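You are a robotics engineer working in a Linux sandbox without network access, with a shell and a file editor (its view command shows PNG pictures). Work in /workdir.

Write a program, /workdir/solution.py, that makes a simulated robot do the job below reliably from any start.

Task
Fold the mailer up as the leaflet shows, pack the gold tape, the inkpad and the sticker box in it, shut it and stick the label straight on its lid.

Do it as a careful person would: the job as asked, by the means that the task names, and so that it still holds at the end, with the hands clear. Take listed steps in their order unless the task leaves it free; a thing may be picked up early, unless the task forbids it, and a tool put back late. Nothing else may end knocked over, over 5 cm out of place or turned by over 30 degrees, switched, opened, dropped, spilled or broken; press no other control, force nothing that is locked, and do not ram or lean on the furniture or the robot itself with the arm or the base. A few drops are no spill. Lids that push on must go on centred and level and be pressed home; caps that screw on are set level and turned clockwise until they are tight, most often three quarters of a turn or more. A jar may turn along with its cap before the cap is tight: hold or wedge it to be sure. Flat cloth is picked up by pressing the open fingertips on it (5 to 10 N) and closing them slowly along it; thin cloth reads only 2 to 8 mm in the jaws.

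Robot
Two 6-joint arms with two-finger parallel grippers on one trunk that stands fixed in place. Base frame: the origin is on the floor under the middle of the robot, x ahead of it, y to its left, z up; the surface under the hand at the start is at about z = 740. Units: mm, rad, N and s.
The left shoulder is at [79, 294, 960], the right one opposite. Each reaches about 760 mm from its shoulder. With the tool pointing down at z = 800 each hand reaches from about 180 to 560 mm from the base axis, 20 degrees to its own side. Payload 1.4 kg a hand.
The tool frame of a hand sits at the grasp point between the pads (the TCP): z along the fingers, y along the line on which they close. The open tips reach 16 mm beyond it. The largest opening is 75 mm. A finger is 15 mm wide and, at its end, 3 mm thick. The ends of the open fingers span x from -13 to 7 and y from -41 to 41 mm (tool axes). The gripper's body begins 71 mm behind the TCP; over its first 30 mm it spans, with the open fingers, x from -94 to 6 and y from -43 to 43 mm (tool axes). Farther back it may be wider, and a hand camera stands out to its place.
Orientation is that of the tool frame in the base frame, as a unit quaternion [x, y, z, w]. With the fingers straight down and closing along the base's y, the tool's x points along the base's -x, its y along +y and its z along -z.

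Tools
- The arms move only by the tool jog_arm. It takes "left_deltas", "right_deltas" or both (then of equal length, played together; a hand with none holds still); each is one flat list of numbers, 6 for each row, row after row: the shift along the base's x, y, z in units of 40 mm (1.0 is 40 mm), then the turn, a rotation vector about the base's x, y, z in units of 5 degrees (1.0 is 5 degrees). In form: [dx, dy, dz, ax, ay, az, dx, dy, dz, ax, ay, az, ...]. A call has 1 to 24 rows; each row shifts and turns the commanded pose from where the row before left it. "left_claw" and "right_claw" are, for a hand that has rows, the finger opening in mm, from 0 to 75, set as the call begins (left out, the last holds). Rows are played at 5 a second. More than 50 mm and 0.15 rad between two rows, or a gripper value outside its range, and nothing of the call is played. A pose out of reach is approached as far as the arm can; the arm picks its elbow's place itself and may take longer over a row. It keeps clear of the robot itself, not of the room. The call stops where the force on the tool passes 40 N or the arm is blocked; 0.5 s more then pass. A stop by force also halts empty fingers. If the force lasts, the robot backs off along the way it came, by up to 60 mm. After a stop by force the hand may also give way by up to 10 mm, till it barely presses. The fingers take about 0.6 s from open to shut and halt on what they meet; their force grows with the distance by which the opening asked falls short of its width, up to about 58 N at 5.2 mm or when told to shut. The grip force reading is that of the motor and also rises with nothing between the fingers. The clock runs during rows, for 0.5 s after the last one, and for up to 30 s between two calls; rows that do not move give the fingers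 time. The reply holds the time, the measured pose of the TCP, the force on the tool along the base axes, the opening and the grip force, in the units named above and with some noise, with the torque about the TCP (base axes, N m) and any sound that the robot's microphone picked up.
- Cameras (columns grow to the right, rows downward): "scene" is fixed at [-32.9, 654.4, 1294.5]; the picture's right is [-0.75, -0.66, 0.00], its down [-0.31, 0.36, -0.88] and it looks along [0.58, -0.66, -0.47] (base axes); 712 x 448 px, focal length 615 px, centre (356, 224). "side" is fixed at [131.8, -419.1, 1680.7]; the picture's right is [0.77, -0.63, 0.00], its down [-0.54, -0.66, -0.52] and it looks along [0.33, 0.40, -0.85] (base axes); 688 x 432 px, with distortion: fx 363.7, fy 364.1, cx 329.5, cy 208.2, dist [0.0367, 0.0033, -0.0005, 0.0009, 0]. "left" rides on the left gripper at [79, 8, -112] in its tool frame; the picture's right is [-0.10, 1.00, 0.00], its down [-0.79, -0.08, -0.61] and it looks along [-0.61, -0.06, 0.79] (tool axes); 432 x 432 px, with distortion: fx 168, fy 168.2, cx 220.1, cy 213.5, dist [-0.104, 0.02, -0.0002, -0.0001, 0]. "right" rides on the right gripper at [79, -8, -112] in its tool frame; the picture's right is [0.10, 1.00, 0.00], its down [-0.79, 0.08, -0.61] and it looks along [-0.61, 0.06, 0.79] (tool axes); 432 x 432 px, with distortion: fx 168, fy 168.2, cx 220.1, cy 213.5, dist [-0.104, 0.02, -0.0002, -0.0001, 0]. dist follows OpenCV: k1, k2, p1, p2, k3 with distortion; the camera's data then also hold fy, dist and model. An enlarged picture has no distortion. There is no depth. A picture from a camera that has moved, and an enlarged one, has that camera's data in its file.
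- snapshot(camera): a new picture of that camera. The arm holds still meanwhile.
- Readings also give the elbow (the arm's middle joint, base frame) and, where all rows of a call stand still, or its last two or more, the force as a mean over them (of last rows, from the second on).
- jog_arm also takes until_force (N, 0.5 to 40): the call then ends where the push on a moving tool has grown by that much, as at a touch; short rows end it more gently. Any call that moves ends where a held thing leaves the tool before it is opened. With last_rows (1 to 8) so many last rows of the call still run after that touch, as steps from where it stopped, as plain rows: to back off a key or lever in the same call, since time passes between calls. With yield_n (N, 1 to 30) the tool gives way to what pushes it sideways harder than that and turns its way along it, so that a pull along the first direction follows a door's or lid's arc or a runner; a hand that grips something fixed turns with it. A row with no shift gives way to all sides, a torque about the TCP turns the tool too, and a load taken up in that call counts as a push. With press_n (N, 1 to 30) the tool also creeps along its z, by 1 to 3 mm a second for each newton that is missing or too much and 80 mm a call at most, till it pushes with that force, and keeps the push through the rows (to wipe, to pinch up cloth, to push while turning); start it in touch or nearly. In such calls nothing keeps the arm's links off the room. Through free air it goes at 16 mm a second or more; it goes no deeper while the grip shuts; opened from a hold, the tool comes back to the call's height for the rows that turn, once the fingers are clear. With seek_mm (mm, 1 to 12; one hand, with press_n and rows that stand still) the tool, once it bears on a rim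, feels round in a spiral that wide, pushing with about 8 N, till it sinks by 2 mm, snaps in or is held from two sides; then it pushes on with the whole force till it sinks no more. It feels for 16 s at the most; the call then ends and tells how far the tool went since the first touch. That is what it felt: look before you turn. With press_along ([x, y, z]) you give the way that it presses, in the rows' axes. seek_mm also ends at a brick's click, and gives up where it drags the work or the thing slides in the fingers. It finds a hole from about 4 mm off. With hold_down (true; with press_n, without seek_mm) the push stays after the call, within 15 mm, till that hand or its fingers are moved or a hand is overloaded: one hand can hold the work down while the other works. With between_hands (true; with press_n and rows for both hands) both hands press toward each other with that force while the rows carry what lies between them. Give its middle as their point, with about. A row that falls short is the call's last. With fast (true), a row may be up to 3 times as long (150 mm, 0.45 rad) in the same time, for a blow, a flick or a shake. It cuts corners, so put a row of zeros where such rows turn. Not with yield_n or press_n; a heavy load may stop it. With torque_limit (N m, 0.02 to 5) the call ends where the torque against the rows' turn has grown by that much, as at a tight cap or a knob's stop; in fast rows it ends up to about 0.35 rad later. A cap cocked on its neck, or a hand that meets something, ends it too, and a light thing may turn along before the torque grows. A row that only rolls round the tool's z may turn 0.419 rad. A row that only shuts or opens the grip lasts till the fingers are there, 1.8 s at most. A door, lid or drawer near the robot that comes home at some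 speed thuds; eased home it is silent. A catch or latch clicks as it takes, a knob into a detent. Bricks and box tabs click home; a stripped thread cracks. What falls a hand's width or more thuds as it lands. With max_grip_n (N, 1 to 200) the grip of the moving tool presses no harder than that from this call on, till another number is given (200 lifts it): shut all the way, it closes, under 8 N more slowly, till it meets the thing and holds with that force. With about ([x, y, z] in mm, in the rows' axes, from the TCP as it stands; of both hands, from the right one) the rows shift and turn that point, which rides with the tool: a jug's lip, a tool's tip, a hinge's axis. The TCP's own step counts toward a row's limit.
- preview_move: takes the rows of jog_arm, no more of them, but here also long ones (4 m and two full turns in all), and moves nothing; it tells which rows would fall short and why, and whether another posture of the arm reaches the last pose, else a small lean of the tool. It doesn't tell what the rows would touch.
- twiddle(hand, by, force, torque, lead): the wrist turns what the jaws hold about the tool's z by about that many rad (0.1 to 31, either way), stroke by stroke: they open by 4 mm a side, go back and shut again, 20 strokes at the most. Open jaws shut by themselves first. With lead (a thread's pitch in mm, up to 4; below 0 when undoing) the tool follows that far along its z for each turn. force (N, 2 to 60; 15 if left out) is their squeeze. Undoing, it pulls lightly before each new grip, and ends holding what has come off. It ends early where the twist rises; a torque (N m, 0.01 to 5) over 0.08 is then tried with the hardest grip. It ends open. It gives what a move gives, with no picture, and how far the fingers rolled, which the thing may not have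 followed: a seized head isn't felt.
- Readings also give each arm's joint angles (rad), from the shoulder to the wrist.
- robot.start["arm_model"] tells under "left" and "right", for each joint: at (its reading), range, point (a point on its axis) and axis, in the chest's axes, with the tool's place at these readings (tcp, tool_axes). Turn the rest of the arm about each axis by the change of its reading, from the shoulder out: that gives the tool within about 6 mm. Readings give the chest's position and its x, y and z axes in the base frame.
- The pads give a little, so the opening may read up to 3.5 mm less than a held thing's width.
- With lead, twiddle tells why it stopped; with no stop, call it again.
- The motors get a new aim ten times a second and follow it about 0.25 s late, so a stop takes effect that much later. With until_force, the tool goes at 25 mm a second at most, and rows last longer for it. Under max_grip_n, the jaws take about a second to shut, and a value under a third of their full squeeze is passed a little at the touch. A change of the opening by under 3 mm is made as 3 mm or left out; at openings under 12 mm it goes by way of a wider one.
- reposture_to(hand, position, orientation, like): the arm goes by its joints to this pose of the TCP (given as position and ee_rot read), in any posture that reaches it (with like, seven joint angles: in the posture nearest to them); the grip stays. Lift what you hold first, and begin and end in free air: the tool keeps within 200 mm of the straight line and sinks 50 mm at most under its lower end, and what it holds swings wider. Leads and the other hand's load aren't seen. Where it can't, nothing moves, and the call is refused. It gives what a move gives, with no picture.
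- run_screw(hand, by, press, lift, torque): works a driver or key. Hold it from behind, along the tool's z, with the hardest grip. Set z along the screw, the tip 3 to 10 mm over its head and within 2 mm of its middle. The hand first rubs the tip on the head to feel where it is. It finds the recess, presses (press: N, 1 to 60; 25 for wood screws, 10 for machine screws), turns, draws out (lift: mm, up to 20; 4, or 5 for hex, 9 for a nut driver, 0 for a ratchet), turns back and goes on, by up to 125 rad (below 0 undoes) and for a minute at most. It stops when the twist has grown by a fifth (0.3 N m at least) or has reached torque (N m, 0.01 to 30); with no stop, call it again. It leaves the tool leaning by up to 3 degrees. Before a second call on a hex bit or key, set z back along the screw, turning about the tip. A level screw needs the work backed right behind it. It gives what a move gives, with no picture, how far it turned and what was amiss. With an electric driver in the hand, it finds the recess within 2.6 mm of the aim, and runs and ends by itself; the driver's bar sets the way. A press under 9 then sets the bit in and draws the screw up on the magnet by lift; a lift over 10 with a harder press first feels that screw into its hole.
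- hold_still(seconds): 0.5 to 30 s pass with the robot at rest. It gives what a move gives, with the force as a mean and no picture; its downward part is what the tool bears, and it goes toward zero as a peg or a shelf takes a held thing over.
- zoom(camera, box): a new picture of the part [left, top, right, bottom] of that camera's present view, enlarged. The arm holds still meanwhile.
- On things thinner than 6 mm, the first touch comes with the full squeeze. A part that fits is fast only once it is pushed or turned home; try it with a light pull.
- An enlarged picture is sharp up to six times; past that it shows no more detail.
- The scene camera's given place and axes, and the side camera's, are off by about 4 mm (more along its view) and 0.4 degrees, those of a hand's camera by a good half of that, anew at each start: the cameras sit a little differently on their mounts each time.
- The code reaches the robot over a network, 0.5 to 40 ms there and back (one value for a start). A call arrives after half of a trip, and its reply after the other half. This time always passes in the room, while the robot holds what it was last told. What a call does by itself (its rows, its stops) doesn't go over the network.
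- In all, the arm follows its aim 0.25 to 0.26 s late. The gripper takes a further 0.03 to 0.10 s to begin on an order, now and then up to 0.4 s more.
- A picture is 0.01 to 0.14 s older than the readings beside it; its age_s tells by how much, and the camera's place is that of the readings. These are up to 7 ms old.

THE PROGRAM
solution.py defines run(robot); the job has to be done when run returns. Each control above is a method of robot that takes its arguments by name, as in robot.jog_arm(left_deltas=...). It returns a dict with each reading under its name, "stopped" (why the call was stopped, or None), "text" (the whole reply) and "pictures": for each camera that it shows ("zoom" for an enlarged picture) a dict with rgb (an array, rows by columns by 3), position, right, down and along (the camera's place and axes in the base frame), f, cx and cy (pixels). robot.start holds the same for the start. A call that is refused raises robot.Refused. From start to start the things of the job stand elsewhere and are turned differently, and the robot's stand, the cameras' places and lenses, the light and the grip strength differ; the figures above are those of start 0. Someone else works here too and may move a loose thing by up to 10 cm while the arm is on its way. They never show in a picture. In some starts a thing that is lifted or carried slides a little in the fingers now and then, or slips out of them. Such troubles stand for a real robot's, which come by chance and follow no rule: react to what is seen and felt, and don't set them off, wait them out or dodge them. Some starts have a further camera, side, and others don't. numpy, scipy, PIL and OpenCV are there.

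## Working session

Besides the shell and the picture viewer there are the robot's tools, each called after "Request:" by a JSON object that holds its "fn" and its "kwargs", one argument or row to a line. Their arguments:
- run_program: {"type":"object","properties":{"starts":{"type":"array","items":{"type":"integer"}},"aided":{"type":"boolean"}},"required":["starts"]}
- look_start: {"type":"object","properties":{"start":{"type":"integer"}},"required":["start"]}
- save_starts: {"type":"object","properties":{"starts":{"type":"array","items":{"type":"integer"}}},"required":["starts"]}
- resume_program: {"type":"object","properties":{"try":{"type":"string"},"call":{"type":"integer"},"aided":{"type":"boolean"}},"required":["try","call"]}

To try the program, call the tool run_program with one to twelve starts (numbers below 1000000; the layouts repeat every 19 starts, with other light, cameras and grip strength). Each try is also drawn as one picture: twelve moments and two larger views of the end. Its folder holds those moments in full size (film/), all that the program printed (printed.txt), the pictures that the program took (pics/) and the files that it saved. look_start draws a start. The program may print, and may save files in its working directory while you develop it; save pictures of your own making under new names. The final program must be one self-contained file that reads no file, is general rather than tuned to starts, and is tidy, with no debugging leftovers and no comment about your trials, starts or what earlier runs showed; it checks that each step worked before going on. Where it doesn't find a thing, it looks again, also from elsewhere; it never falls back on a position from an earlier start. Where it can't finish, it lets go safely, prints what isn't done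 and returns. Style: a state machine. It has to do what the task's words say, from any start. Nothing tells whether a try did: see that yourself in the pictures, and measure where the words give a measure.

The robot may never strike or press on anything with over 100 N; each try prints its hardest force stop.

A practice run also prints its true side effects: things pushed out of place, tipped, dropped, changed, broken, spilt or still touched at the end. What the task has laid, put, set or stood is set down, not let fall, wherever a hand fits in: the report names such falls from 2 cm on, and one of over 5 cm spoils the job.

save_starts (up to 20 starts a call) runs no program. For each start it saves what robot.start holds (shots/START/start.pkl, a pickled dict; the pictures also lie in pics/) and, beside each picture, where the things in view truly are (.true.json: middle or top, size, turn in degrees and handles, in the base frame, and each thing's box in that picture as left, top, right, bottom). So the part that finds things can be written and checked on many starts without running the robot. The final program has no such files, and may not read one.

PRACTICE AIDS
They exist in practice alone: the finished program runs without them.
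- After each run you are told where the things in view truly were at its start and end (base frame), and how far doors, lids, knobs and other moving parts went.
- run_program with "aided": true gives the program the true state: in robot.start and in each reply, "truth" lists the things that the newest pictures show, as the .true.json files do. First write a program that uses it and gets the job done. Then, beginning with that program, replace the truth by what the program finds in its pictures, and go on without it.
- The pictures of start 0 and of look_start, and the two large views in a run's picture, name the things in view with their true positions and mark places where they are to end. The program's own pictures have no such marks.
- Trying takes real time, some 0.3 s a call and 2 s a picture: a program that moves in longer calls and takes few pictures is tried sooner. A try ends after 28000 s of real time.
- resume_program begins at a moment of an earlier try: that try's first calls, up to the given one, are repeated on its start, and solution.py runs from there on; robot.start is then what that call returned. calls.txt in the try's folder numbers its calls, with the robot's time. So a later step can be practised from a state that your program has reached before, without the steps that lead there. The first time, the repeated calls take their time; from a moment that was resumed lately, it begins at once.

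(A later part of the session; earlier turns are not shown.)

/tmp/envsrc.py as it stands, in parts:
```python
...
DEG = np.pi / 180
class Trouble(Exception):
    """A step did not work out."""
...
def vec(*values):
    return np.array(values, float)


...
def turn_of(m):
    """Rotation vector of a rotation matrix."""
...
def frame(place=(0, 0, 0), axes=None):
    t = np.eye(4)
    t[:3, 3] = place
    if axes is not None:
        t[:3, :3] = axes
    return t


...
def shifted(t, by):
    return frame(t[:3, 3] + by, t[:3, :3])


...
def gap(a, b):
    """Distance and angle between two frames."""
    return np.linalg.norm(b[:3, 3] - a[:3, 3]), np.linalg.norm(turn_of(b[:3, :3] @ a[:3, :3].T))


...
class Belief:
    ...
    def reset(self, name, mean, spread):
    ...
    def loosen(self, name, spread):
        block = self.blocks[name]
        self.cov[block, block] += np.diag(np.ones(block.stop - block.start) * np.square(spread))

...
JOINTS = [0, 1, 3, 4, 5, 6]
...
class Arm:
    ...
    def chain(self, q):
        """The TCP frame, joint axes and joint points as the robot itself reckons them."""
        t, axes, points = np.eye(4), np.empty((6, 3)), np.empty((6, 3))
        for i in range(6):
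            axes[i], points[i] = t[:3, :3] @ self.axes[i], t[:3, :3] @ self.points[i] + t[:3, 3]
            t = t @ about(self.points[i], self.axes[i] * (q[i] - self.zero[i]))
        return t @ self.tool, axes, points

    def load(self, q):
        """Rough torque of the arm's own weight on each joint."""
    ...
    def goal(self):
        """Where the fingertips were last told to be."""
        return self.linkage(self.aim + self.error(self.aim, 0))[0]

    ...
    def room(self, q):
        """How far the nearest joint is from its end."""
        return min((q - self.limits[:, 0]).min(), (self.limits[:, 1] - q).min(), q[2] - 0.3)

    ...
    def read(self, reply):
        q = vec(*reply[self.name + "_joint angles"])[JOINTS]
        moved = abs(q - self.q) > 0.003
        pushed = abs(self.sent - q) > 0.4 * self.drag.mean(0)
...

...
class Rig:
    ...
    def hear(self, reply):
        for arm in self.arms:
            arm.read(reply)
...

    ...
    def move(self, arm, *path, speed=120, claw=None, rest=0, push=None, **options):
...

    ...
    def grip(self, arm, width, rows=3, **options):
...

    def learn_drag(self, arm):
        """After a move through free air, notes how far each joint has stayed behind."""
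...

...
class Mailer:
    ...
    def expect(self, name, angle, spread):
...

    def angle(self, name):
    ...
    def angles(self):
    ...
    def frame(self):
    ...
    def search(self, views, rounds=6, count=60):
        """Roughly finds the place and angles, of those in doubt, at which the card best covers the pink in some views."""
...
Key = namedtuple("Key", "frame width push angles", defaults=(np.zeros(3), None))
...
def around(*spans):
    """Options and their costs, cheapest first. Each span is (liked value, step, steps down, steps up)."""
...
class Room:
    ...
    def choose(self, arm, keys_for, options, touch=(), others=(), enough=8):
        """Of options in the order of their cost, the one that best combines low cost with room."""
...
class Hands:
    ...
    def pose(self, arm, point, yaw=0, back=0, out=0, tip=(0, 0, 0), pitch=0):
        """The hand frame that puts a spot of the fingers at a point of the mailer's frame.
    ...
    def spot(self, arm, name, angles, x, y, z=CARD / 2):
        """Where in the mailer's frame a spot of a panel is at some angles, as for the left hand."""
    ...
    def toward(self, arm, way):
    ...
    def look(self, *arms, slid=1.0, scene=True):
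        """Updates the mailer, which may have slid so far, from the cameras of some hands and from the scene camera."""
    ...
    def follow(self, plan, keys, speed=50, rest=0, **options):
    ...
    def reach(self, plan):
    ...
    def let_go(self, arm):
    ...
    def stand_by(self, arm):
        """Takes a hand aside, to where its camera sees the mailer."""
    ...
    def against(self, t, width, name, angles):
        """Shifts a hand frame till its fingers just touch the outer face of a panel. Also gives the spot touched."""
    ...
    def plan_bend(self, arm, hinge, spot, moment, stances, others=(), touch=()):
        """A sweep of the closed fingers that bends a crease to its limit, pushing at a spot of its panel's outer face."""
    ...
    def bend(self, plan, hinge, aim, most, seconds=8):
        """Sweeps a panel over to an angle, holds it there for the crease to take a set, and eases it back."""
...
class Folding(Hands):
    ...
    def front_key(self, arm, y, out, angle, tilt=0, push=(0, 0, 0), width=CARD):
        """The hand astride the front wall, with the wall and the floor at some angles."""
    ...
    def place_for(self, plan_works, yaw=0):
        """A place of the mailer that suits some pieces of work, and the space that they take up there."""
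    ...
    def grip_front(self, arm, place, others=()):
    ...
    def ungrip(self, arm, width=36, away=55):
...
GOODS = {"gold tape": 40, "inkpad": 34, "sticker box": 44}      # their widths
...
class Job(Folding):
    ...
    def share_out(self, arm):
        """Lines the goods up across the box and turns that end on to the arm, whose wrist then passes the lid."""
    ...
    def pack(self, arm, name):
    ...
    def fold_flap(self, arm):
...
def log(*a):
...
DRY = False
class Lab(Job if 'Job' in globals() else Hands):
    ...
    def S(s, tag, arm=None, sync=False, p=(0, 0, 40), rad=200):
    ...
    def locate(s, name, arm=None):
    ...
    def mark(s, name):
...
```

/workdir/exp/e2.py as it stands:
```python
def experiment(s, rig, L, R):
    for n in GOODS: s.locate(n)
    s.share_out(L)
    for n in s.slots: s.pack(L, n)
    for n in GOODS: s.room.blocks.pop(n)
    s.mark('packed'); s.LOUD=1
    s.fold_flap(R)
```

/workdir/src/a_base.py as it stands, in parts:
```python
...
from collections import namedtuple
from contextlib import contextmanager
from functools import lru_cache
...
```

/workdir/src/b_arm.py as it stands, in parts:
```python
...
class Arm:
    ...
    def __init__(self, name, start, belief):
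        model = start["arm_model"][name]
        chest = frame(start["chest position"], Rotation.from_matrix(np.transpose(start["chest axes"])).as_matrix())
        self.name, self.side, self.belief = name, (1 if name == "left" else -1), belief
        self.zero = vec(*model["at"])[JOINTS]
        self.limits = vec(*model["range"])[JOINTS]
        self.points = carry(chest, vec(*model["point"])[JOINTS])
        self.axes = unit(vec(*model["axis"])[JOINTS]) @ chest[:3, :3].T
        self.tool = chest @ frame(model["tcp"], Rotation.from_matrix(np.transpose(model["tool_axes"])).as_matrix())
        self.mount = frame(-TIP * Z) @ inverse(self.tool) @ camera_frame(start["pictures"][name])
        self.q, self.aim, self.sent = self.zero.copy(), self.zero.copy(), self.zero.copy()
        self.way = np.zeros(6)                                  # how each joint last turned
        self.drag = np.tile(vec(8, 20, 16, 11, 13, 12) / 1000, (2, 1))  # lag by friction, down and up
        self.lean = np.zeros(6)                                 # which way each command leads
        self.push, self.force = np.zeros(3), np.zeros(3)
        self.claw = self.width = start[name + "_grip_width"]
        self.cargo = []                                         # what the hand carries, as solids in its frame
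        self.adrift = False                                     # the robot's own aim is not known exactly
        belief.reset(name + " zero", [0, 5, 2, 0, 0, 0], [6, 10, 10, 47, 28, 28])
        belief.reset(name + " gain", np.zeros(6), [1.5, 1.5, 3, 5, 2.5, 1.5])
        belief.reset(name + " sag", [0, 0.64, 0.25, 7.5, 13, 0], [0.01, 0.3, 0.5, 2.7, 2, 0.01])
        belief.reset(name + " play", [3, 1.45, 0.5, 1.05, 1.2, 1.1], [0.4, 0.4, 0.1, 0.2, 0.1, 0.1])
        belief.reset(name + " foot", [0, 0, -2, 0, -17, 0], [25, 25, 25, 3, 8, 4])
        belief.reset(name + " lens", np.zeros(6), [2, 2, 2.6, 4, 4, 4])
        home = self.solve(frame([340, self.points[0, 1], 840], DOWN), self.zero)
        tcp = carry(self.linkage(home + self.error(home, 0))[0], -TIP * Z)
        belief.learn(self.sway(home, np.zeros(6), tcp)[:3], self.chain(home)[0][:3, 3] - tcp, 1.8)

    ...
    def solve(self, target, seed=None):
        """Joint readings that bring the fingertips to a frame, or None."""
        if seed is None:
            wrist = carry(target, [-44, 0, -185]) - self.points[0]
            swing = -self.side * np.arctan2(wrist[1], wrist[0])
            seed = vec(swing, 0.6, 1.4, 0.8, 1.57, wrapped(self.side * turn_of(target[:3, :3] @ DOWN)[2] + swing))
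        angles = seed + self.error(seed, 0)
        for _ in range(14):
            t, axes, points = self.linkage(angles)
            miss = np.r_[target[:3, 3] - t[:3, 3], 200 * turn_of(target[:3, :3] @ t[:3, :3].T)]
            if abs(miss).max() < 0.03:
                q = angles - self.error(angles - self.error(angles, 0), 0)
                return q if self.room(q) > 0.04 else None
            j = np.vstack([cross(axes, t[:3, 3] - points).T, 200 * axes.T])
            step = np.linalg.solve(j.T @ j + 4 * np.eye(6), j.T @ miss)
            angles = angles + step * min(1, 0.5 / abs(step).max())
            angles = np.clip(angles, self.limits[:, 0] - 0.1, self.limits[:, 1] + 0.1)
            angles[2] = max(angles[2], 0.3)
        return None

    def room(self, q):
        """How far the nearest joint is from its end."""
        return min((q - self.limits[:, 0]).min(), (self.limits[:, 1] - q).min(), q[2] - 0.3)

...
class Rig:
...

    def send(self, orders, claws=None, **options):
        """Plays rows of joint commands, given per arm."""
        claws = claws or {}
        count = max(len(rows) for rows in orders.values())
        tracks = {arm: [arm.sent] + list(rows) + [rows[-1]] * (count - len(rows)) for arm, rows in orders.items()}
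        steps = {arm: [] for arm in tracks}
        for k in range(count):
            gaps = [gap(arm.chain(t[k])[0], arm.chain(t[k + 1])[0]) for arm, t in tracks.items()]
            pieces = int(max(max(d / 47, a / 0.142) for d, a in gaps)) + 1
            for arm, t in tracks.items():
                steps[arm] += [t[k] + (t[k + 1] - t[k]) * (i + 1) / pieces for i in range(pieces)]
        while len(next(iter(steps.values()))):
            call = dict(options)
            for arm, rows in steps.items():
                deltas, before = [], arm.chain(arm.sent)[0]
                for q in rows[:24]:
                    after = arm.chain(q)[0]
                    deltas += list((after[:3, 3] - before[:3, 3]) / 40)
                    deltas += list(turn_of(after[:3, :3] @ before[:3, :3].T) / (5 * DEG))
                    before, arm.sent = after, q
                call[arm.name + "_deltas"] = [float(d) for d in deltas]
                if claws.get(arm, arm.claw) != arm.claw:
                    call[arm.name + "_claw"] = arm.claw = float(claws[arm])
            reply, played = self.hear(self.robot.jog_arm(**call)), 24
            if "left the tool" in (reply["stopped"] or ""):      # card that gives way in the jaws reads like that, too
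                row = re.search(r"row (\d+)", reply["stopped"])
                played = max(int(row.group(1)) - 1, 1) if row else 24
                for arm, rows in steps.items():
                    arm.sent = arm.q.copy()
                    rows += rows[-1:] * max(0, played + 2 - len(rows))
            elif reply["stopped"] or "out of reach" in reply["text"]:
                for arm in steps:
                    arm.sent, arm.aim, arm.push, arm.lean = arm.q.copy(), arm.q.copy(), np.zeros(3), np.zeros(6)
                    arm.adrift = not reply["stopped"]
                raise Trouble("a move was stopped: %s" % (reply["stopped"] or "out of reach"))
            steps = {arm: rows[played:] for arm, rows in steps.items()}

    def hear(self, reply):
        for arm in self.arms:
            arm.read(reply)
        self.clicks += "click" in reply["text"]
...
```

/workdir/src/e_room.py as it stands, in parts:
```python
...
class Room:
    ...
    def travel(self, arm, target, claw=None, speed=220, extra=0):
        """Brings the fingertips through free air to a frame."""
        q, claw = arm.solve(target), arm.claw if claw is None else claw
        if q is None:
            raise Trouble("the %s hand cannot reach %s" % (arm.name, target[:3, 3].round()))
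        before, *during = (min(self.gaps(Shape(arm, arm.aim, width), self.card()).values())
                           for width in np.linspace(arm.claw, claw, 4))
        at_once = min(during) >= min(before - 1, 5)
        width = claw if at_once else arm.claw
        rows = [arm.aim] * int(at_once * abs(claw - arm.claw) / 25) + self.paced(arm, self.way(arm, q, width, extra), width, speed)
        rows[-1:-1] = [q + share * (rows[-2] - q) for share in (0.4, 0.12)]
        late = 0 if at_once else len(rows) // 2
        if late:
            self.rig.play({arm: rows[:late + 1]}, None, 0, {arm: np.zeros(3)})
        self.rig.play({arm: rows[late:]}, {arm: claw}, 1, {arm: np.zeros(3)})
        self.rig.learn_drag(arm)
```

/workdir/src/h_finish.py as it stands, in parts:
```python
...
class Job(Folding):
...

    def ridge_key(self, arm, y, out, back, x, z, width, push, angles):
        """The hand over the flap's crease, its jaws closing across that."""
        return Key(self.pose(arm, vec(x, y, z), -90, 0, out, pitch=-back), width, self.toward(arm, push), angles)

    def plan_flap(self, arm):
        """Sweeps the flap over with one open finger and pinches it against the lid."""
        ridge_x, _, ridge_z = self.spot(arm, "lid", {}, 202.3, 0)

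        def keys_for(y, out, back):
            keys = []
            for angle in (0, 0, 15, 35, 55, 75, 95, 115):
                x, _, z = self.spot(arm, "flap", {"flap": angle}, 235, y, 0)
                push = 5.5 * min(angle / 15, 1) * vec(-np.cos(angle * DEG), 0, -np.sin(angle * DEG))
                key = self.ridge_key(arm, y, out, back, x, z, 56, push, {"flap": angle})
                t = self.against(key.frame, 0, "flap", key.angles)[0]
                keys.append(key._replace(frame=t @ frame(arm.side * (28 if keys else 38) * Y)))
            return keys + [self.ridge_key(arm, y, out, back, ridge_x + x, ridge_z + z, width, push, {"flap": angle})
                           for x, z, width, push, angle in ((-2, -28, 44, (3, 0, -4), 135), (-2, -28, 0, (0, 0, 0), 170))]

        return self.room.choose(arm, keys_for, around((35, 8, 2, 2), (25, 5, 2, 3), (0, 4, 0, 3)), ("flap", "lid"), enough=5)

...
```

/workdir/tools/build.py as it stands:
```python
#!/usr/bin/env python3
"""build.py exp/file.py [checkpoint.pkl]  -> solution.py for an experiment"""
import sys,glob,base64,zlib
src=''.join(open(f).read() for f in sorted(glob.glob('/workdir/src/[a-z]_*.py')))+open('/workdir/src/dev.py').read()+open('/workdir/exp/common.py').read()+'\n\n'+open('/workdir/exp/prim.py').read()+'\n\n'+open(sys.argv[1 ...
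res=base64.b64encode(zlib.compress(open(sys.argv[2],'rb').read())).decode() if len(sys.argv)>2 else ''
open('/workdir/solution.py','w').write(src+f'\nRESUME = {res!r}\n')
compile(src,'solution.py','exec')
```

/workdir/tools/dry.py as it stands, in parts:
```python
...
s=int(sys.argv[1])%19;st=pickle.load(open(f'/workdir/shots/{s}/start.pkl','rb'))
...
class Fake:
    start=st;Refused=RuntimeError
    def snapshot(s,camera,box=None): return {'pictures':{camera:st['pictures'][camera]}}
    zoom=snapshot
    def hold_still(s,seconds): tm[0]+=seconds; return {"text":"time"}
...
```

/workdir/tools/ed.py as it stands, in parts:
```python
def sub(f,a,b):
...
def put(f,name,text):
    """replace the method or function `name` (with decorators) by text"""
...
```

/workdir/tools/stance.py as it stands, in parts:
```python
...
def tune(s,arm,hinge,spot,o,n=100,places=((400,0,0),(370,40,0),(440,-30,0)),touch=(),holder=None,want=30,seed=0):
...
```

Request:
{"fn": "resume_program", "kwargs": {
  "try": "068_start3",
  "call": 265
}}

```text
start 3: the program ran to its end; ended at 472 s after 20 calls; force stops 1, the hardest at 40 N; side effects: none; picture: runs/072_start3/film.png
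truly, at the start (base frame, mm): mailer middle [411.0, 23.0, 753.0], turned -89.0 degrees; gold tape middle [512.0, 368.0, 760.0], turned -58.0 degrees; mailer inside top [415.0, 23.0, 755.0], turned -89.0 degrees; inkpad middle [635.0, 299.0, 760.0], turned -61.0 degrees; sticker box middle [556.0, 181.0, 760.0], turned 89.0 degrees; label middle [520.0, -266.0, 827.0], turned -89.0 degrees; mailer right front ear middle [337.0, -88.0, 753.0], turned to -0.0 degrees (shut 90.0, open 0.0); mailer front wall middle [334.0, 21.0, 753.0], turned to 0.0 degrees (shut 90.0, open 0.0); mailer right outer wall middle [413.0, -94.0, 753.0], turned to 0.0 degrees (shut 90.0, open 0.0); mailer right wall top middle [413.0, -123.0, 753.0], turned to -0.0 degrees (shut 90.0, open 0.0); mailer right inner wall middle [414.0, -151.0, 753.0], turned to -0.0 degrees (shut 90.0, open 0.0); mailer left front ear middle [334.0, 131.0, 753.0], turned to -0.0 degrees (shut 90.0, open 0.0); mailer right back ear middle [488.0, -86.0, 753.0], turned to 0.0 degrees (shut 90.0, open 0.0); mailer back wall middle [488.0, 24.0, 753.0], turned to -0.0 degrees (shut 90.0, open 0.0); blue project board middle [484.0, 24.0, 746.0], turned -89.0 degrees; mailer left outer wall middle [409.0, 139.0, 753.0], turned to 0.0 degrees (shut 90.0, open 0.0)
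truly, at the end (base frame, mm): mailer middle [405.0, 17.0, 753.0], turned -50.0 degrees; gold tape middle [512.0, 368.0, 760.0], turned -58.0 degrees; inkpad middle [635.0, 299.0, 760.0], turned -61.0 degrees; sticker box middle [556.0, 181.0, 760.0], turned 89.0 degrees; label middle [520.0, -266.0, 827.0], turned -89.0 degrees; label feeder middle [575.0, -265.0, 789.0], turned -89.0 degrees; mailer right front ear middle [439.0, -68.0, 777.0], turned to 89.4 degrees (shut 90.0, open 0.0); mailer right wall top middle [461.0, -50.0, 805.0], turned to 89.9 degrees (shut 90.0, open 0.0); mailer right outer wall middle [463.0, -52.0, 779.0], turned to 89.4 degrees (shut 90.0, open 0.0); mailer right inner wall middle [459.0, -47.0, 780.0], turned to 89.3 degrees (shut 90.0, open 0.0); mailer right lid wing middle [508.0, -24.0, 855.0], turned to 0.1 degrees (shut 90.0, open 0.0); mailer front wall middle [366.0, -15.0, 779.0], turned to 90.9 degrees (shut 90.0, open 0.0); mailer left lid wing middle [382.0, 126.0, 855.0], turned to -0.8 degrees (shut 90.0, open 0.0); mailer lid middle [445.0, 51.0, 854.0], turned to 0.2 degrees (shut 90.0, open 0.0); mailer tuck flap middle [445.0, 51.0, 926.0], turned to 0.0 degrees (shut 90.0, open 0.0); blue project board middle [484.0, 24.0, 746.0], turned -89.0 degrees
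truly, parts that move: mailer right front ear turns from 90 (shut) to 0 (open) degrees: -0 at the start, -0 to 89.4 on the way, 89.4 at the end; mailer front wall turns from 90 (shut) to 0 (open) degrees: 0 at the start, 0 to 91 on the way, 90.9 at the end; mailer right outer wall turns from 90 (shut) to 0 (open) degrees: 0 at the start, 0 to 89.4 on the way, 89.4 at the end; mailer right wall top turns from 90 (shut) to 0 (open) degrees: -0 at the start, -0 to 89.9 on the way, 89.9 at the end; mailer right inner wall turns from 90 (shut) to 0 (open) degrees: -0 at the start, -0 to 89.3 on the way, 89.3 at the end; mailer left front ear turns from 90 (shut) to 0 (open) degrees: -0 at the start, -0 to -0 on the way, -0 at the end; mailer right back ear turns from 90 (shut) to 0 (open) degrees: 0 at the start, 0 to 0 on the way, 0 at the end; mailer back wall turns from 90 (shut) to 0 (open) degrees: -0 at the start, -0 to 89.5 on the way, 89.5 at the end
0 1.176 [ 0.002 -0.015 -0.     0.047 -0.014 -0.007] [-4.48 -0.28  0.22] err mm [ 1.6  8.9 -0.3 -0.2]
1 0.972 [-0.    -0.01  -0.01   0.015 -0.005  0.006] [-5.72 -0.29 -0.04] err mm [2.4 9.3 0.2 0. ]
2 0.873 [-0.    -0.01  -0.012  0.015 -0.     0.009] [-5.99 -0.28 -0.05] err mm [ 2.4  9.9 -0.1  0.8]
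3 0.768 [-0.    -0.001 -0.034  0.033  0.002  0.015] [-6.54 -0.28 -0.52] err mm [ 1.8 11.1 -1.   1.7]
4 0.702 [-0.     0.004 -0.038  0.036  0.004  0.016] [-6.44  0.07 -0.22] err mm [ 1.8 12.5 -0.9  2.6]
5 0.651 [-0.     0.007 -0.038  0.03   0.006  0.018] [-5.69 -0.25 -0.04] err mm [ 2.4 15.1 -1.2  4.9]
6 0.581 [-0.     0.012 -0.051  0.032  0.008  0.019] [-3.81 -0.39  0.17] err mm [ 2.7 15.4 -1.2  4.2]
7 0.531 [-0.001  0.016 -0.059  0.04   0.007  0.019] [-5.72 -0.29 -0.09] err mm [ 3.6 19.2 -1.4  7.3]
8 0.525 [-0.001  0.015 -0.018  0.042  0.008  0.019] [-10.19  -0.09  -0.84] err mm [ 3.7 21.4 -1.4  9.1]
   ! 270 stops so far: 1, the hardest at 40 N
   ! 270 stopped in row 7 (left hand): the force on the tool passed its limit at 40 N (the readings are from after the stop); the commanded pose is now the measured one
<run_path>.Trouble: a move was stopped: stopped in row 7 (left hand): the force on the tool passed its limit at 40 N (the readings are from after the stop); the commanded pose is now the measured one [('experiment', 2003), ('play', 403), ('send', 359)]
```

```bash
cd /workdir
python3 - <<'E'
exec(open('/workdir/tools/ed.py').read())
sub('b','''        self.limits = vec(*model["range"])[JOINTS]
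''','''        self.limits = vec(*model["range"])[JOINTS]
        self.limits[2, 0] = 0.55                                # a straighter elbow is unsteady
''')
sub('b','''            angles[2] = max(angles[2], 0.3)
''','')
sub('b',', (self.limits[:, 1] - q).min(), q[2] - 0.3)',', (self.limits[:, 1] - q).min())')
put('b','send','''
    def send(self, orders, claws=None, **options):
        """Plays rows of joint commands, given per arm."""
        claws = claws or {}
        count = max(len(rows) for rows in orders.values())
        tracks = {arm: [arm.sent, *np.clip([*rows, *[rows[-1]] * (count - len(rows))], *(arm.limits + [0.03, -0.03]).T)]
                  for arm, rows in orders.items()}
        steps = {arm: [] for arm in tracks}
        for k in range(count):
            gaps = [gap(arm.chain(t[k])[0], arm.chain(t[k + 1])[0]) for arm, t in tracks.items()]
            pieces = int(max(max(d / 47, a / 0.142) for d, a in gaps)) + 1
            for arm, t in tracks.items():
                steps[arm] += [t[k] + (t[k + 1] - t[k]) * (i + 1) / pieces for i in range(pieces)]
        call = dict(options)
        for arm, rows in steps.items():
            deltas, before = [], arm.chain(arm.sent)[0]
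            for q in rows[:24]:
                after = arm.chain(q)[0]
                deltas += list((after[:3, 3] - before[:3, 3]) / 40)
                deltas += list(turn_of(after[:3, :3] @ before[:3, :3].T) / (5 * DEG))
                before, arm.sent = after, q
            call[arm.name + "_deltas"] = [float(d) for d in deltas]
            if claws.get(arm, arm.claw) != arm.claw:
                call[arm.name + "_claw"] = arm.claw = float(claws[arm])
        reply, played = self.hear(self.robot.jog_arm(**call)), 24
        if reply["stopped"] or "out of reach" in reply["text"]:
            steps = {arm: steps.get(arm, [arm.sent]) for arm in self.arms}
            for arm in self.arms:
                arm.sent, arm.adrift = arm.q.copy(), True
            if "left the tool" not in reply["text"]:             # card that gives way in the jaws reads like that, too
                for arm in self.arms:
                    arm.aim, arm.push, arm.lean = arm.q.copy(), np.zeros(3), np.zeros(6)
                raise Trouble("a move was stopped: %s" % (reply["stopped"] or "out of reach"))
            row = re.search(r"row (\\d+)", reply["stopped"])
            played = int(row.group(1)) if row else 24
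            self.send({arm: rows[min(played, len(rows)) - 1:] for arm, rows in steps.items()})
        elif len(rows) > played:
            self.send({arm: rows[played:] for arm, rows in steps.items()})

    def anchor(self, arm):
        """In free air, gives the robot an aim anew after it has lost it by a stop."""
        t = arm.chain(arm.sent)[0]
        with suppress(self.robot.Refused):
            self.hear(self.robot.reposture_to(hand=arm.name, position=t[:3, 3].tolist(), like=np.insert(arm.sent, 2, 0).tolist(),
                                              orientation=Rotation.from_matrix(t[:3, :3]).as_quat().tolist()))
            arm.adrift = False
''')
sub('a','import contextmanager','import contextmanager, suppress')
sub('e','''        self.rig.learn_drag(arm)
''','''        if arm.adrift:
            self.rig.anchor(arm)
        else:
            self.rig.learn_drag(arm)
''')
open('/workdir/exp/e2.py','w').write('''def experiment(s, rig, L, R):
    for a in (L,R):
        if DRY: break
        log(1000*(a.q-a.sent)); rig.anchor(a); log(a.adrift, 1000*(a.q-a.sent)); rig.grip(a,a.claw); log(1000*(a.q-a.sent))
        for d in (.05,-.05): rig.send({a:[a.sent+d/2,a.sent+d,a.sent+d]}); log(1000*(a.q-a.sent))
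    for n in GOODS: s.locate(n)
    s.share_out(L)
    for n in s.slots: s.pack(L, n)
    for n in GOODS: s.room.blocks.pop(n)
    s.mark('packed'); s.LOUD=1
    s.fold_flap(R)
''')
E
tools/build.py exp/e2.py runs/067_start3/ck_right_rolled.pkl && tools/dry.py 3 | uniq | grep -v "plan_lay\|laid\|width"
```

```text
plan plan_pick l [-8,18,68] room 11 gold tape 1
plan plan_pick l [29,24,62] room 12 table 1
plan plan_pick l [-91,18,72] room 12 table 1
place [405,20,40] 5.1
plan grip_front r [50,25] room 16 card 3
plan stand_by r [-130,200,110,-25] room 24 joints 0
plan plan_pick l [29,24,62] room 12 table 1
plan plan_pick l [-8,18,68] room 11 gold tape 1
plan plan_pick l [-1,18,72] room 12 table 1
plan stand_by r [-130,200,110,-25] room 24 joints 0
place [405,-10,0] 5.7
plan plan_flap r [35,25,4] room 9 joints 0
plan grip_wing l [160,88,50] room 14 card 2
plan plan_flap r [35,25,4] room 9 joints 0
dry done 153 s; cpu 6
```

Request:
{"fn": "resume_program", "kwargs": {
  "try": "067_start3",
  "call": 250,
  "aided": true
}}

```text
start 3: the program ran to its end; ended at 614 s after 115 calls; force stops 0; side effects: none; picture: runs/073_start3/film.png
truly, at the start (base frame, mm): mailer middle [411.0, 23.0, 753.0], turned -89.0 degrees; gold tape middle [512.0, 368.0, 760.0], turned -58.0 degrees; mailer inside top [415.0, 23.0, 755.0], turned -89.0 degrees; inkpad middle [635.0, 299.0, 760.0], turned -61.0 degrees; sticker box middle [556.0, 181.0, 760.0], turned 89.0 degrees; label middle [520.0, -266.0, 827.0], turned -89.0 degrees; mailer right front ear middle [337.0, -88.0, 753.0], turned to -0.0 degrees (shut 90.0, open 0.0); mailer front wall middle [334.0, 21.0, 753.0], turned to 0.0 degrees (shut 90.0, open 0.0); mailer right outer wall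 middle [413.0, -94.0, 753.0], turned to 0.0 degrees (shut 90.0, open 0.0); mailer right wall top middle [413.0, -123.0, 753.0], turned to -0.0 degrees (shut 90.0, open 0.0); mailer right inner wall middle [414.0, -151.0, 753.0], turned to -0.0 degrees (shut 90.0, open 0.0); mailer left front ear middle [334.0, 131.0, 753.0], turned to -0.0 degrees (shut 90.0, open 0.0); mailer right back ear middle [488.0, -86.0, 753.0], turned to 0.0 degrees (shut 90.0, open 0.0); mailer back wall middle [488.0, 24.0, 753.0], turned to -0.0 degrees (shut 90.0, open 0.0); blue project board middle [484.0, 24.0, 746.0], turned -89.0 degrees; mailer left outer wall middle [409.0, 139.0, 753.0], turned to 0.0 degrees (shut 90.0, open 0.0)
truly, at the end (base frame, mm): mailer middle [379.0, 10.0, 753.0], turned -107.0 degrees; gold tape middle [512.0, 367.0, 760.0], turned -49.0 degrees; inkpad middle [613.0, 279.0, 760.0], turned -61.0 degrees; sticker box middle [383.0, 54.0, 763.0], turned -19.0 degrees; label middle [520.0, -266.0, 827.0], turned -89.0 degrees; mailer left lid wing middle [455.0, 89.0, 855.0], turned to 10.8 degrees (shut 90.0, open 0.0); mailer tuck flap middle [431.0, -6.0, 926.0], turned to 1.5 degrees (shut 90.0, open 0.0); mailer right lid wing middle [401.0, -99.0, 855.0], turned to 0.1 degrees (shut 90.0, open 0.0); mailer lid middle [430.0, -5.0, 854.0], turned to -1.1 degrees (shut 90.0, open 0.0); mailer left wall top middle [405.0, 94.0, 805.0], turned to 85.2 degrees (shut 90.0, open 0.0); mailer left back ear middle [433.0, 85.0, 778.0], turned to 89.4 degrees (shut 90.0, open 0.0); mailer left outer wall middle [406.0, 97.0, 779.0], turned to 89.5 degrees (shut 90.0, open 0.0); mailer left inner wall middle [404.0, 90.0, 780.0], turned to 94.0 degrees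 (shut 90.0, open 0.0); mailer right wall top middle [353.0, -74.0, 805.0], turned to 89.9 degrees (shut 90.0, open 0.0); mailer back wall middle [429.0, -5.0, 779.0], turned to 89.7 degrees (shut 90.0, open 0.0); mailer right inner wall middle [355.0, -70.0, 780.0], turned to 89.3 degrees (shut 90.0, open 0.0)
truly, parts that move: mailer right front ear turns from 90 (shut) to 0 (open) degrees: -0 at the start, -0 to 89.4 on the way, 89.4 at the end; mailer front wall turns from 90 (shut) to 0 (open) degrees: 0 at the start, 0 to 90.6 on the way, 90.3 at the end; mailer right outer wall turns from 90 (shut) to 0 (open) degrees: 0 at the start, 0 to 89.4 on the way, 89.4 at the end; mailer right wall top turns from 90 (shut) to 0 (open) degrees: -0 at the start, -0 to 89.9 on the way, 89.9 at the end; mailer right inner wall turns from 90 (shut) to 0 (open) degrees: -0 at the start, -0 to 89.3 on the way, 89.3 at the end; mailer left front ear turns from 90 (shut) to 0 (open) degrees: -0 at the start, -0 to 89.4 on the way, 89.4 at the end; mailer right back ear turns from 90 (shut) to 0 (open) degrees: 0 at the start, 0 to 89.4 on the way, 89.4 at the end; mailer back wall turns from 90 (shut) to 0 (open) degrees: -0 at the start, -0 to 89.7 on the way, 89.7 at the end
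,23,16.8]
[3.1,-15.6,-5.7,-9,12,11.8]
[-6.9,-12.6,-15.7,-12,-13,-12.2]
[6.1,21.4,20.3,10,16,14.8]
[-6.3,-18.1,-8.5,11.8,3.5,-9.6]
False [-6.3,-18.1,-8.5,11.8,3.5,-9.6]
[-6.3,-18.1,-8.5,11.8,3.5,-9.6]
[-9.3,-16.1,-10.5,-15.2,-13.5,-16.6]
[9.7,26.9,18.5,11.8,15.5,11.4]
place [405,20,40] 5.1
     r [-53,-52,33] miss [-1,-2,-0] F [-2,-2,1] w 35.8
     r [-51,-49,34] miss [1,1,1] F [-1,-2,1] w 2.6
     r [20,-126,34] miss [3,1,1] F [-3,-2,0] w 2.6
     r [20,-127,33] miss [2,-1,-0] F [-3,-3,2] w 2.6
#273 saw 0.94  LBE=89(93) LT=85(77) RT=90(84) RI=89(95) at [408,17,40] err [-1.1,1.2,-0.2]
     l [357,71,10] miss [3,1,3] F [0,-0,1] w 61.6
inkpad lean 24 width 33.6
   ! 282 heard: thud
   ! 282 stopped in row 8 (left hand): the held thing left the tool; the commanded pose is now the measured one
#287 saw 0.91  RBE=89(95) RT=90(79) RI=89(95) at [408,17,40] err [-0.8,2.5,-0.3]
     l [-5,-52,8] miss [-1,-1,0] F [1,1,1] w 0.0
laid [324.1,68,9.7] -53.0
     l [303,202,7] miss [0,-0,1] F [-0,1,1] w 68.0
gold tape lean 18 width 38.8
   ! 302 heard: thud
   ! 302 stopped in row 9 (left hand): the held thing left the tool; the commanded pose is now the measured one
#307 saw 0.92  LT=85(76) LI=94(99) RT=90(75) RI=89(93) at [408,17,40] err [-0.9,2.4,-0.3]
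     l [-4,-7,7] miss [-1,-1,0] F [1,-0,1] w 0.0
laid [302.7,200.5,8] -8.0
     l [216,30,7] miss [-1,-0,1] F [0,-0,2] w 71.8
sticker box lean 18 width 43.6
#326 saw 0.85  LBE=89(98) LT=85(78) LI=94(100) RT=90(73) at [408,17,40] err [-1,-0.4,-1]
     l [-5,44,7] miss [-2,1,0] F [-0,0,3] w 43.6
laid [-8.2,40.6,11.1] 42.0
CHECKPOINT packed 333 t 563.0
place [405,-10,0] 5.7
     l [50,92,104] miss [-3,4,-6] F [-2,1,-0] w 39.6
     l [52,90,106] miss [-1,2,-4] F [-2,1,0] w 2.0
     l [83,14,107] miss [4,-1,-3] F [-3,-0,0] w 2.0
     l [80,18,106] miss [1,3,-4] F [-4,0,1] w 2.0
#345 saw 0.91 LW=-3 LBE=89(97) LT=85(73) LI=94(100) at [408,-11,3] err [0.9,2.4,0.1]
     r [31,-43,157] miss [-26,-8,-20] F [6,0,1] w 55.6
#348 55 flap=3 LW=22 [373,17,755,-22,1]
     r [57,-41,130] miss [7,-6,-15] F [1,1,1] w 55.6
#350 115  [374,17,755,-22,1]
     r [69,-41,120] miss [17,-6,-5] F [0,1,1] w 43.6
#352 135 lid=-1 LW=18 [379,11,754,-18,0]
     r [60,-40,116] miss [9,-4,-8] F [1,1,1] w 0.0
#354 pinched  [380,9,754,-16,0]
#356 held LW=14 [383,6,754,-14,0]
#359 off LW=19 [377,13,754,-19,0]
#365 saw 0.73 LW=11 flap=2(61) LBE=89(98) LW=11(3) LO=90(94) LT=85(68) LI=94(108) RT=90(70) at [379,10,-17] err [0.7,2.1,0.5]
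CHECKPOINT flap 365 t 613.9
```

```bash
cd /workdir
python3 - <<'E'
exec(open('/workdir/tools/ed.py').read())
put('h','grip_wing','')
put('h','ridge_key','''
    def lid_key(self, arm, name, x, y, out, width, push=(0, 0, 0), **angles):
        """The hand astride the lid or its flap, with these at some angles."""
        now = {**self.mailer.angles(), **angles}
        pitch = 90 - now["back"] - now["lid"] - now["flap"] * (name == "flap")
        return Key(self.pose(arm, self.spot(arm, name, angles, x, y), -90, 0, out, pitch=pitch), width, self.toward(arm, push), angles)
''')
put('h','plan_flap','''
    def plan_flap(self, arm):
        """Takes the flap by its end and twists it over, while pressing the box on the board."""
        def keys_for(out, x):
            def key(angle, width, push=0):
                return self.lid_key(arm, "flap", x, 55, out, width, -push * Z, flap=angle)

            first, last = key(self.mailer.angle("flap"), 30), key(85, 30)
            keys = [first, first._replace(width=0), *(key(angle, 0, 4) for angle in np.linspace(5, 145, 8)), key(90, 0), last]
            return [first._replace(frame=first.frame @ frame(-40 * Z)), *keys, last._replace(frame=last.frame @ frame(-50 * Z))]

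        return self.room.choose(arm, keys_for, around((80, 8, 4, 1), (228, 3, 1, 1)), ("flap", arm.name + " wing"), enough=4)
''')
E
cat > /tmp/a.py <<'E'
exec(open('/workdir/tools/stance.py').read())
s=load('/workdir/runs/073_start3/ck_packed.pkl')[0]; s.__class__=Lab; L,R=s.rig.arms; DRY=True
for n,a in dict(lid=0,back=89.5,flap=0).items(): s.mailer.expect(n,a,1)
for pl in ((405,20,40),(430,-20,40),(450,-40,30),(430,0,20),(405,20,0),(430,-40,0)):
    s.belief.reset('place',pl,1)
    for a in (L,R)[:1+(pl[2]==0)]:
        print(pl,a.name,end=' ')
        try: s.plan_flap(a)
        except Trouble: pass
s.mailer.expect('flap',85,1)
tune(s,L,'left wing',(152,114),[(21,3,36),(40,15,40),(50,25,42),(50,35,45)],holder=lambda a:s.front_key(a,58,30,91).frame,n=150,want=34)
E
python3 /tmp/a.py
```

```text
(405, 20, 40) left no plan [(-inf, ('reach', 6), [80.0, 228.0])] (-inf, ('reach', 7), [64.0, 231.0])
(430, -20, 40) left no plan [(-inf, ('reach', 6), [80.0, 228.0])] (-inf, ('reach', 8), [48.0, 231.0])
(450, -40, 30) left no plan [(-inf, ('reach', 6), [80.0, 228.0])] (-inf, ('reach', 7), [72.0, 231.0])
(430, 0, 20) left no plan [(-inf, ('reach', 6), [80.0, 228.0])] (-inf, ('reach', 7), [72.0, 231.0])
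(405, 20, 0) left no plan [(-inf, ('reach', 7), [80.0, 228.0])] (-inf, ('reach', 7), [80.0, 231.0])
(405, 20, 0) right no plan [(-inf, ('reach', 7), [80.0, 228.0])] (-inf, ('reach', 8), [88.0, 228.0])
(430, -40, 0) left no plan [(-inf, ('reach', 7), [80.0, 228.0])] (-inf, ('reach', 7), [80.0, 231.0])
(430, -40, 0) right no plan [(-inf, ('reach', 8), [80.0, 228.0])] (-inf, ('reach', 8), [80.0, 231.0])
[[21.0, 3.0, 36.0], [40.0, 15.0, 40.0], [50.0, 25.0, 42.0], [50.0, 35.0, 45.0]] (np.float64(6.2), 12, ('card', 9), [35, 36, 34, 35, 36, 38, 39, 27])
  -> [[44.0, 15.0, 33.0], [45.0, 20.0, 41.0], [52.0, 31.0, 37.0], [52.0, 42.0, 34.0]] (np.float64(11.0), 14, ('card', 9), [40, 35, 36, 35, 36, 38, 39, 39])
```

```bash
cd /workdir && python3 - <<'E'
exec(open('/workdir/tools/ed.py').read())
put('h','plan_flap','''
    def fold_wing(self, arm):
        name, other = arm.name + " wing", self.rig.other(arm)

        def plan_wing():
            return self.plan_bend(arm, name, (152, 114), 100, [(40, 15, 33), (45, 20, 39), (52, 31, 37), (52, 40, 34)])

        self.grip_front(other, *self.place_for(lambda: [plan_wing()]))
        self.reach(plan_wing())
        self.look(arm, other, slid=4)
        plan = plan_wing()
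        self.reach(plan)
        self.bend(plan, name, 142, 6)
        self.rig.move(arm, arm.goal() @ frame(-45 * Z))
        self.ungrip(other)
        self.stand_by(other)
        self.belief.loosen("lid", 4)
        self.look(arm, other, slid=5)
        self.mark(arm.name + '_wing')  #DEV

    def plan_twist(self, arm):
        """Takes the flap by its edge and turns it over, while pressing the box on the board."""
        def keys_for(y, out, most):
            def key(angle, width, push=(0, 0, 0)):
                return self.lid_key(arm, "flap", 224, y, out, width, push, flap=angle)

            first, last = key(self.mailer.angle("flap"), 36), key(0.63 * (most - 9), 36)
            keys = [first, first._replace(width=0), *(key(angle, 0, (1.5, 0, -4)) for angle in np.linspace(10, most, 5))]
            return [first._replace(frame=first.frame @ frame(-40 * Z)), *keys,
                    last._replace(width=0), last, last._replace(frame=last.frame @ frame(-45 * Z))]

        return self.room.choose(arm, keys_for, around((35, 10, 2, 1), (40, 6, 3, 2), (95, 5, 4, 0)), ("flap",), enough=5)

    def twist_flap(self, arm):
        plan = self.plan_twist(arm)
        self.reach(plan)
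        self.follow(plan, plan.keys[1:3], 60, 3)
        self.follow(plan, plan.keys[3:8], 70, 1)
        self.S('twisted', arm)  #DEV
        self.robot.hold_still(seconds=8)
        self.follow(plan, plan.keys[8:], 90, 1)
        self.mailer.expect("flap", plan.keys[-1].angles["flap"], 8)
        self.belief.loosen("lid", 5)
        self.look(arm, self.rig.other(arm), slid=6)
        self.mark('twist')  #DEV

    def plan_shut(self, arm):
        """Pushes the flap on down with one open finger, pinches it against the lid and cranks that over the box."""
        start, lid = self.mailer.angle("flap"), self.mailer.angle("lid")

        def keys_for(y, out, most):
            keys = []
            for angle in np.linspace(start, 115, 4):
                t = self.pose(arm, self.spot(arm, "flap", {"flap": angle}, 234, y, 0), -90, 0, out, pitch=-lid)
                t = self.against(t, 0, "flap", {"flap": angle})[0] @ frame(arm.side * 28 * Y)
                keys.append(Key(t, 56, self.toward(arm, (1.2, 0, -5.5)) * (angle > start), {"flap": angle}))
            keys.insert(0, keys[0]._replace(frame=shifted(keys[0].frame, 15 * Z)))
            keys += [self.lid_key(arm, "lid", 175, y, out, 44, (3, 0, -4), flap=135), self.lid_key(arm, "lid", 175, y, out, 0, flap=170)]
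            return keys + [self.lid_key(arm, "lid", 175, y, out, 0, (0, 0, -4), flap=170, lid=angle) for angle in np.linspace(lid + 5, most, 5)]

        return self.room.choose(arm, keys_for, around((25, 8, 2, 2), (35, 5, 2, 3), (72, 3, 1, 0)), ("flap", "lid"), enough=4)

    def plan_press(self, arm, angle, others):
        """Takes over the lid with the closed fingertips and presses it down."""
        def keys_for(y, yaw, out):
            def key(lid, push, above=0):
                t = self.pose(arm, self.spot(arm, "lid", {"lid": lid}, 180, y, 0), yaw, 5, out)
                return Key(shifted(self.against(t, 0, "lid", {"lid": lid})[0], above * Z), 0, -push * Z, {"lid": lid})

            return [key(angle, 0, 18), key(angle, 0), key(angle + 4, 3), key(90, 5)]

        return self.room.choose(arm, keys_for, around((45, 8, 2, 3), (-45, 20, 2, 2), (25, 5, 2, 3)), ("lid", "flap"), others, 6)
''')
put('h','fold_flap','''
    def shut(self, arm):
        other, plan = self.rig.other(arm), self.plan_shut(arm)
        self.reach(plan)
        self.follow(plan, plan.keys[1:4], 30, 1)
        self.S('95', arm)  #DEV
        self.follow(plan, plan.keys[4:5], 30, 1)
        self.S('115', arm)  #DEV
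        self.follow(plan, plan.keys[5:6], 25, 1)
        self.S('135', arm)  #DEV
        self.follow(plan, plan.keys[6:7], 25, 6, max_grip_n=25)
        self.S('pinched', arm)  #DEV
        self.follow(plan, plan.keys[7:], 60, 1)
        self.S('cranked')  #DEV
        angle = plan.keys[-1].angles["lid"]
        self.mailer.expect("lid", angle, 4)
        self.mailer.expect("flap", 170, 1)
        self.look(other, slid=6)
        press = self.plan_press(other, self.mailer.angle("lid"), self.room.other(other))
        self.reach(press)
        self.follow(press, press.keys[1:3], 25)
        self.S('taken over')  #DEV
        self.rig.press(arm, np.zeros(3))
        self.rig.grip(arm, arm.width + 10, max_grip_n=200)
        self.rig.move(arm, arm.goal() @ frame(-70 * Z), speed=40)
        self.S('out')  #DEV
        self.follow(press, press.keys[3:], 20, 2)
        self.S('down')  #DEV
        self.rig.press(other, -12 * Z, rest=10)
        self.S('pressed')  #DEV
        self.let_go(other)
        for name in ("lid", "flap"):
            self.mailer.expect(name, 89, 3)
        self.look(arm, other, slid=6)
        self.mark('shut')  #DEV
''')
open('/workdir/exp/e2.py','w').write('''def experiment(s, rig, L, R):
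    s.LOUD=1; s.stand_by(L)
    s.fold_wing(L); s.fold_wing(R); s.twist_flap(R); s.shut(R)
''')
E
tools/build.py exp/e2.py runs/073_start3/ck_packed.pkl && tools/dry.py 3 | uniq
```

```text
plan stand_by l [-50,200,140,-25] room 33 other arm 0
place [405,20,0] 6.0
plan plan_bend l [0,0,0] room 14 card 9
plan grip_front r [50,25] room 8 other arm 4
AttributeError: 'Fake' object has no attribute 'reposture_to' [('experiment', 2068), ('fold_wing', 1807), ('grip_front', 1551), ('take_along', 1531), ('reach', 1249), ('travel', 1179), ('anchor', 367), ('call', 1928)]
dry done 8 s; cpu 1
```

```bash
cd /workdir && sed -i 's/^    zoom=snapshot/    zoom=snapshot\n    def reposture_to(s,**k): return {"text":"time"}/' tools/dry.py && tools/dry.py 3 | uniq
```

```text
plan stand_by l [-50,200,140,-25] room 33 other arm 0
place [405,20,0] 6.0
plan plan_bend l [0,0,0] room 14 card 9
plan grip_front r [50,25] room 8 other arm 4
plan plan_bend l [0,0,0] room 14 card 9
plan stand_by r [-50,200,140,-25] room 33 other arm 0
place [405,20,0] 6.0
plan plan_bend r [0,0,0] room 14 card 9
plan grip_front l [50,25] room 8 other arm 4
plan plan_bend r [0,0,0] room 14 card 9
plan stand_by l [-50,200,140,-25] room 33 other arm 0
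plan plan_twist r [35,40,80] room 7 joints 7
plan plan_shut r [25,30,72] room 8 trunk 11
plan plan_press l [45,-45,25] room 15 card 3
dry done 157 s; cpu 4
```

Request:
{"fn": "resume_program", "kwargs": {
  "try": "073_start3",
  "call": 333,
  "aided": true
}}

```text
start 3: the program ran to its end; ended at 559 s after 1 calls; force stops 1, the hardest at 250 N; side effects: swap ink was dropped, not set down; picture: runs/074_start3/film.png
truly, at the start (base frame, mm): mailer middle [411.0, 23.0, 753.0], turned -89.0 degrees; gold tape middle [512.0, 368.0, 760.0], turned -58.0 degrees; mailer inside top [415.0, 23.0, 755.0], turned -89.0 degrees; inkpad middle [635.0, 299.0, 760.0], turned -61.0 degrees; sticker box middle [556.0, 181.0, 760.0], turned 89.0 degrees; label middle [520.0, -266.0, 827.0], turned -89.0 degrees; mailer right front ear middle [337.0, -88.0, 753.0], turned to -0.0 degrees (shut 90.0, open 0.0); mailer front wall middle [334.0, 21.0, 753.0], turned to 0.0 degrees (shut 90.0, open 0.0); mailer right outer wall middle [413.0, -94.0, 753.0], turned to 0.0 degrees (shut 90.0, open 0.0); mailer right wall top middle [413.0, -123.0, 753.0], turned to -0.0 degrees (shut 90.0, open 0.0); mailer right inner wall middle [414.0, -151.0, 753.0], turned to -0.0 degrees (shut 90.0, open 0.0); mailer left front ear middle [334.0, 131.0, 753.0], turned to -0.0 degrees (shut 90.0, open 0.0); mailer right back ear middle [488.0, -86.0, 753.0], turned to 0.0 degrees (shut 90.0, open 0.0); mailer back wall middle [488.0, 24.0, 753.0], turned to -0.0 degrees (shut 90.0, open 0.0); blue project board middle [484.0, 24.0, 746.0], turned -89.0 degrees; mailer left outer wall middle [409.0, 139.0, 753.0], turned to 0.0 degrees (shut 90.0, open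 0.0)
truly, at the end (base frame, mm): mailer middle [461.0, 40.0, 753.0], turned -58.0 degrees; gold tape middle [512.0, 368.0, 760.0], turned -58.0 degrees; mailer inside top [464.0, 42.0, 755.0], turned -58.0 degrees; inkpad middle [322.0, 145.0, 760.0], turned -2.0 degrees; sticker box middle [556.0, 181.0, 760.0], turned 89.0 degrees; label middle [520.0, -266.0, 827.0], turned -89.0 degrees; label feeder middle [575.0, -265.0, 789.0], turned -89.0 degrees; mailer right front ear middle [483.0, -50.0, 777.0], turned to 89.4 degrees (shut 90.0, open 0.0); mailer right wall top middle [508.0, -34.0, 805.0], turned to 89.9 degrees (shut 90.0, open 0.0); mailer right outer wall middle [509.0, -37.0, 779.0], turned to 89.4 degrees (shut 90.0, open 0.0); mailer right lid wing middle [544.0, -23.0, 853.0], turned to 0.1 degrees (shut 90.0, open 0.0); mailer right inner wall middle [505.0, -31.0, 780.0], turned to 89.3 degrees (shut 90.0, open 0.0); mailer tuck flap middle [475.0, 48.0, 921.0], turned to 0.9 degrees (shut 90.0, open 0.0); mailer left lid wing middle [440.0, 142.0, 853.0], turned to -1.4 degrees (shut 90.0, open 0.0); mailer front wall middle [417.0, 12.0, 779.0], turned to 90.6 degrees (shut 90.0, open 0.0); mailer left wall top middle [414.0, 114.0, 805.0], turned to 85.2 degrees (shut 90.0, open 0.0)
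truly, parts that move: mailer right front ear turns from 90 (shut) to 0 (open) degrees: -0 at the start, -0 to 89.4 on the way, 89.4 at the end; mailer front wall turns from 90 (shut) to 0 (open) degrees: 0 at the start, 0 to 90.6 on the way, 90.6 at the end; mailer right outer wall turns from 90 (shut) to 0 (open) degrees: 0 at the start, 0 to 89.4 on the way, 89.4 at the end; mailer right wall top turns from 90 (shut) to 0 (open) degrees: -0 at the start, -0 to 89.9 on the way, 89.9 at the end; mailer right inner wall turns from 90 (shut) to 0 (open) degrees: -0 at the start, -0 to 89.3 on the way, 89.3 at the end; mailer left front ear turns from 90 (shut) to 0 (open) degrees: -0 at the start, -0 to -0 on the way, -0 at the end; mailer right back ear turns from 90 (shut) to 0 (open) degrees: 0 at the start, 0 to 0 on the way, 0 at the end; mailer back wall turns from 90 (shut) to 0 (open) degrees: -0 at the start, -0 to 90.3 on the way, 90.3 at the end
   ! 334 left hand out of reach, approached as far as the arm can: row 10 (row 10: joint 4 at its end (1 is at the shoulder); short by 16.0 mm and 0.122 rad)
   ! 334 stops so far: 1, the hardest at 250 N
<run_path>.Trouble: a move was stopped: out of reach [('experiment', 2067), ('stand_by', 1263), ('reach', 1249), ('travel', 1177), ('play', 412), ('send', 356)]
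```

```bash
cd /workdir && sed -i 's/s.LOUD=1; s.stand_by(L)/s.LOUD=1; rig.anchor(L); s.stand_by(L)/' exp/e2.py && tools/build.py exp/e2.py runs/067_start3/ck_right_rolled.pkl && tools/dry.py 3 | tail -3
```

```text
plan plan_shut r [25,35,72] room 6 joints 11
plan plan_press l [45,-45,25] room 16 card 3
dry done 154 s; cpu 4
```

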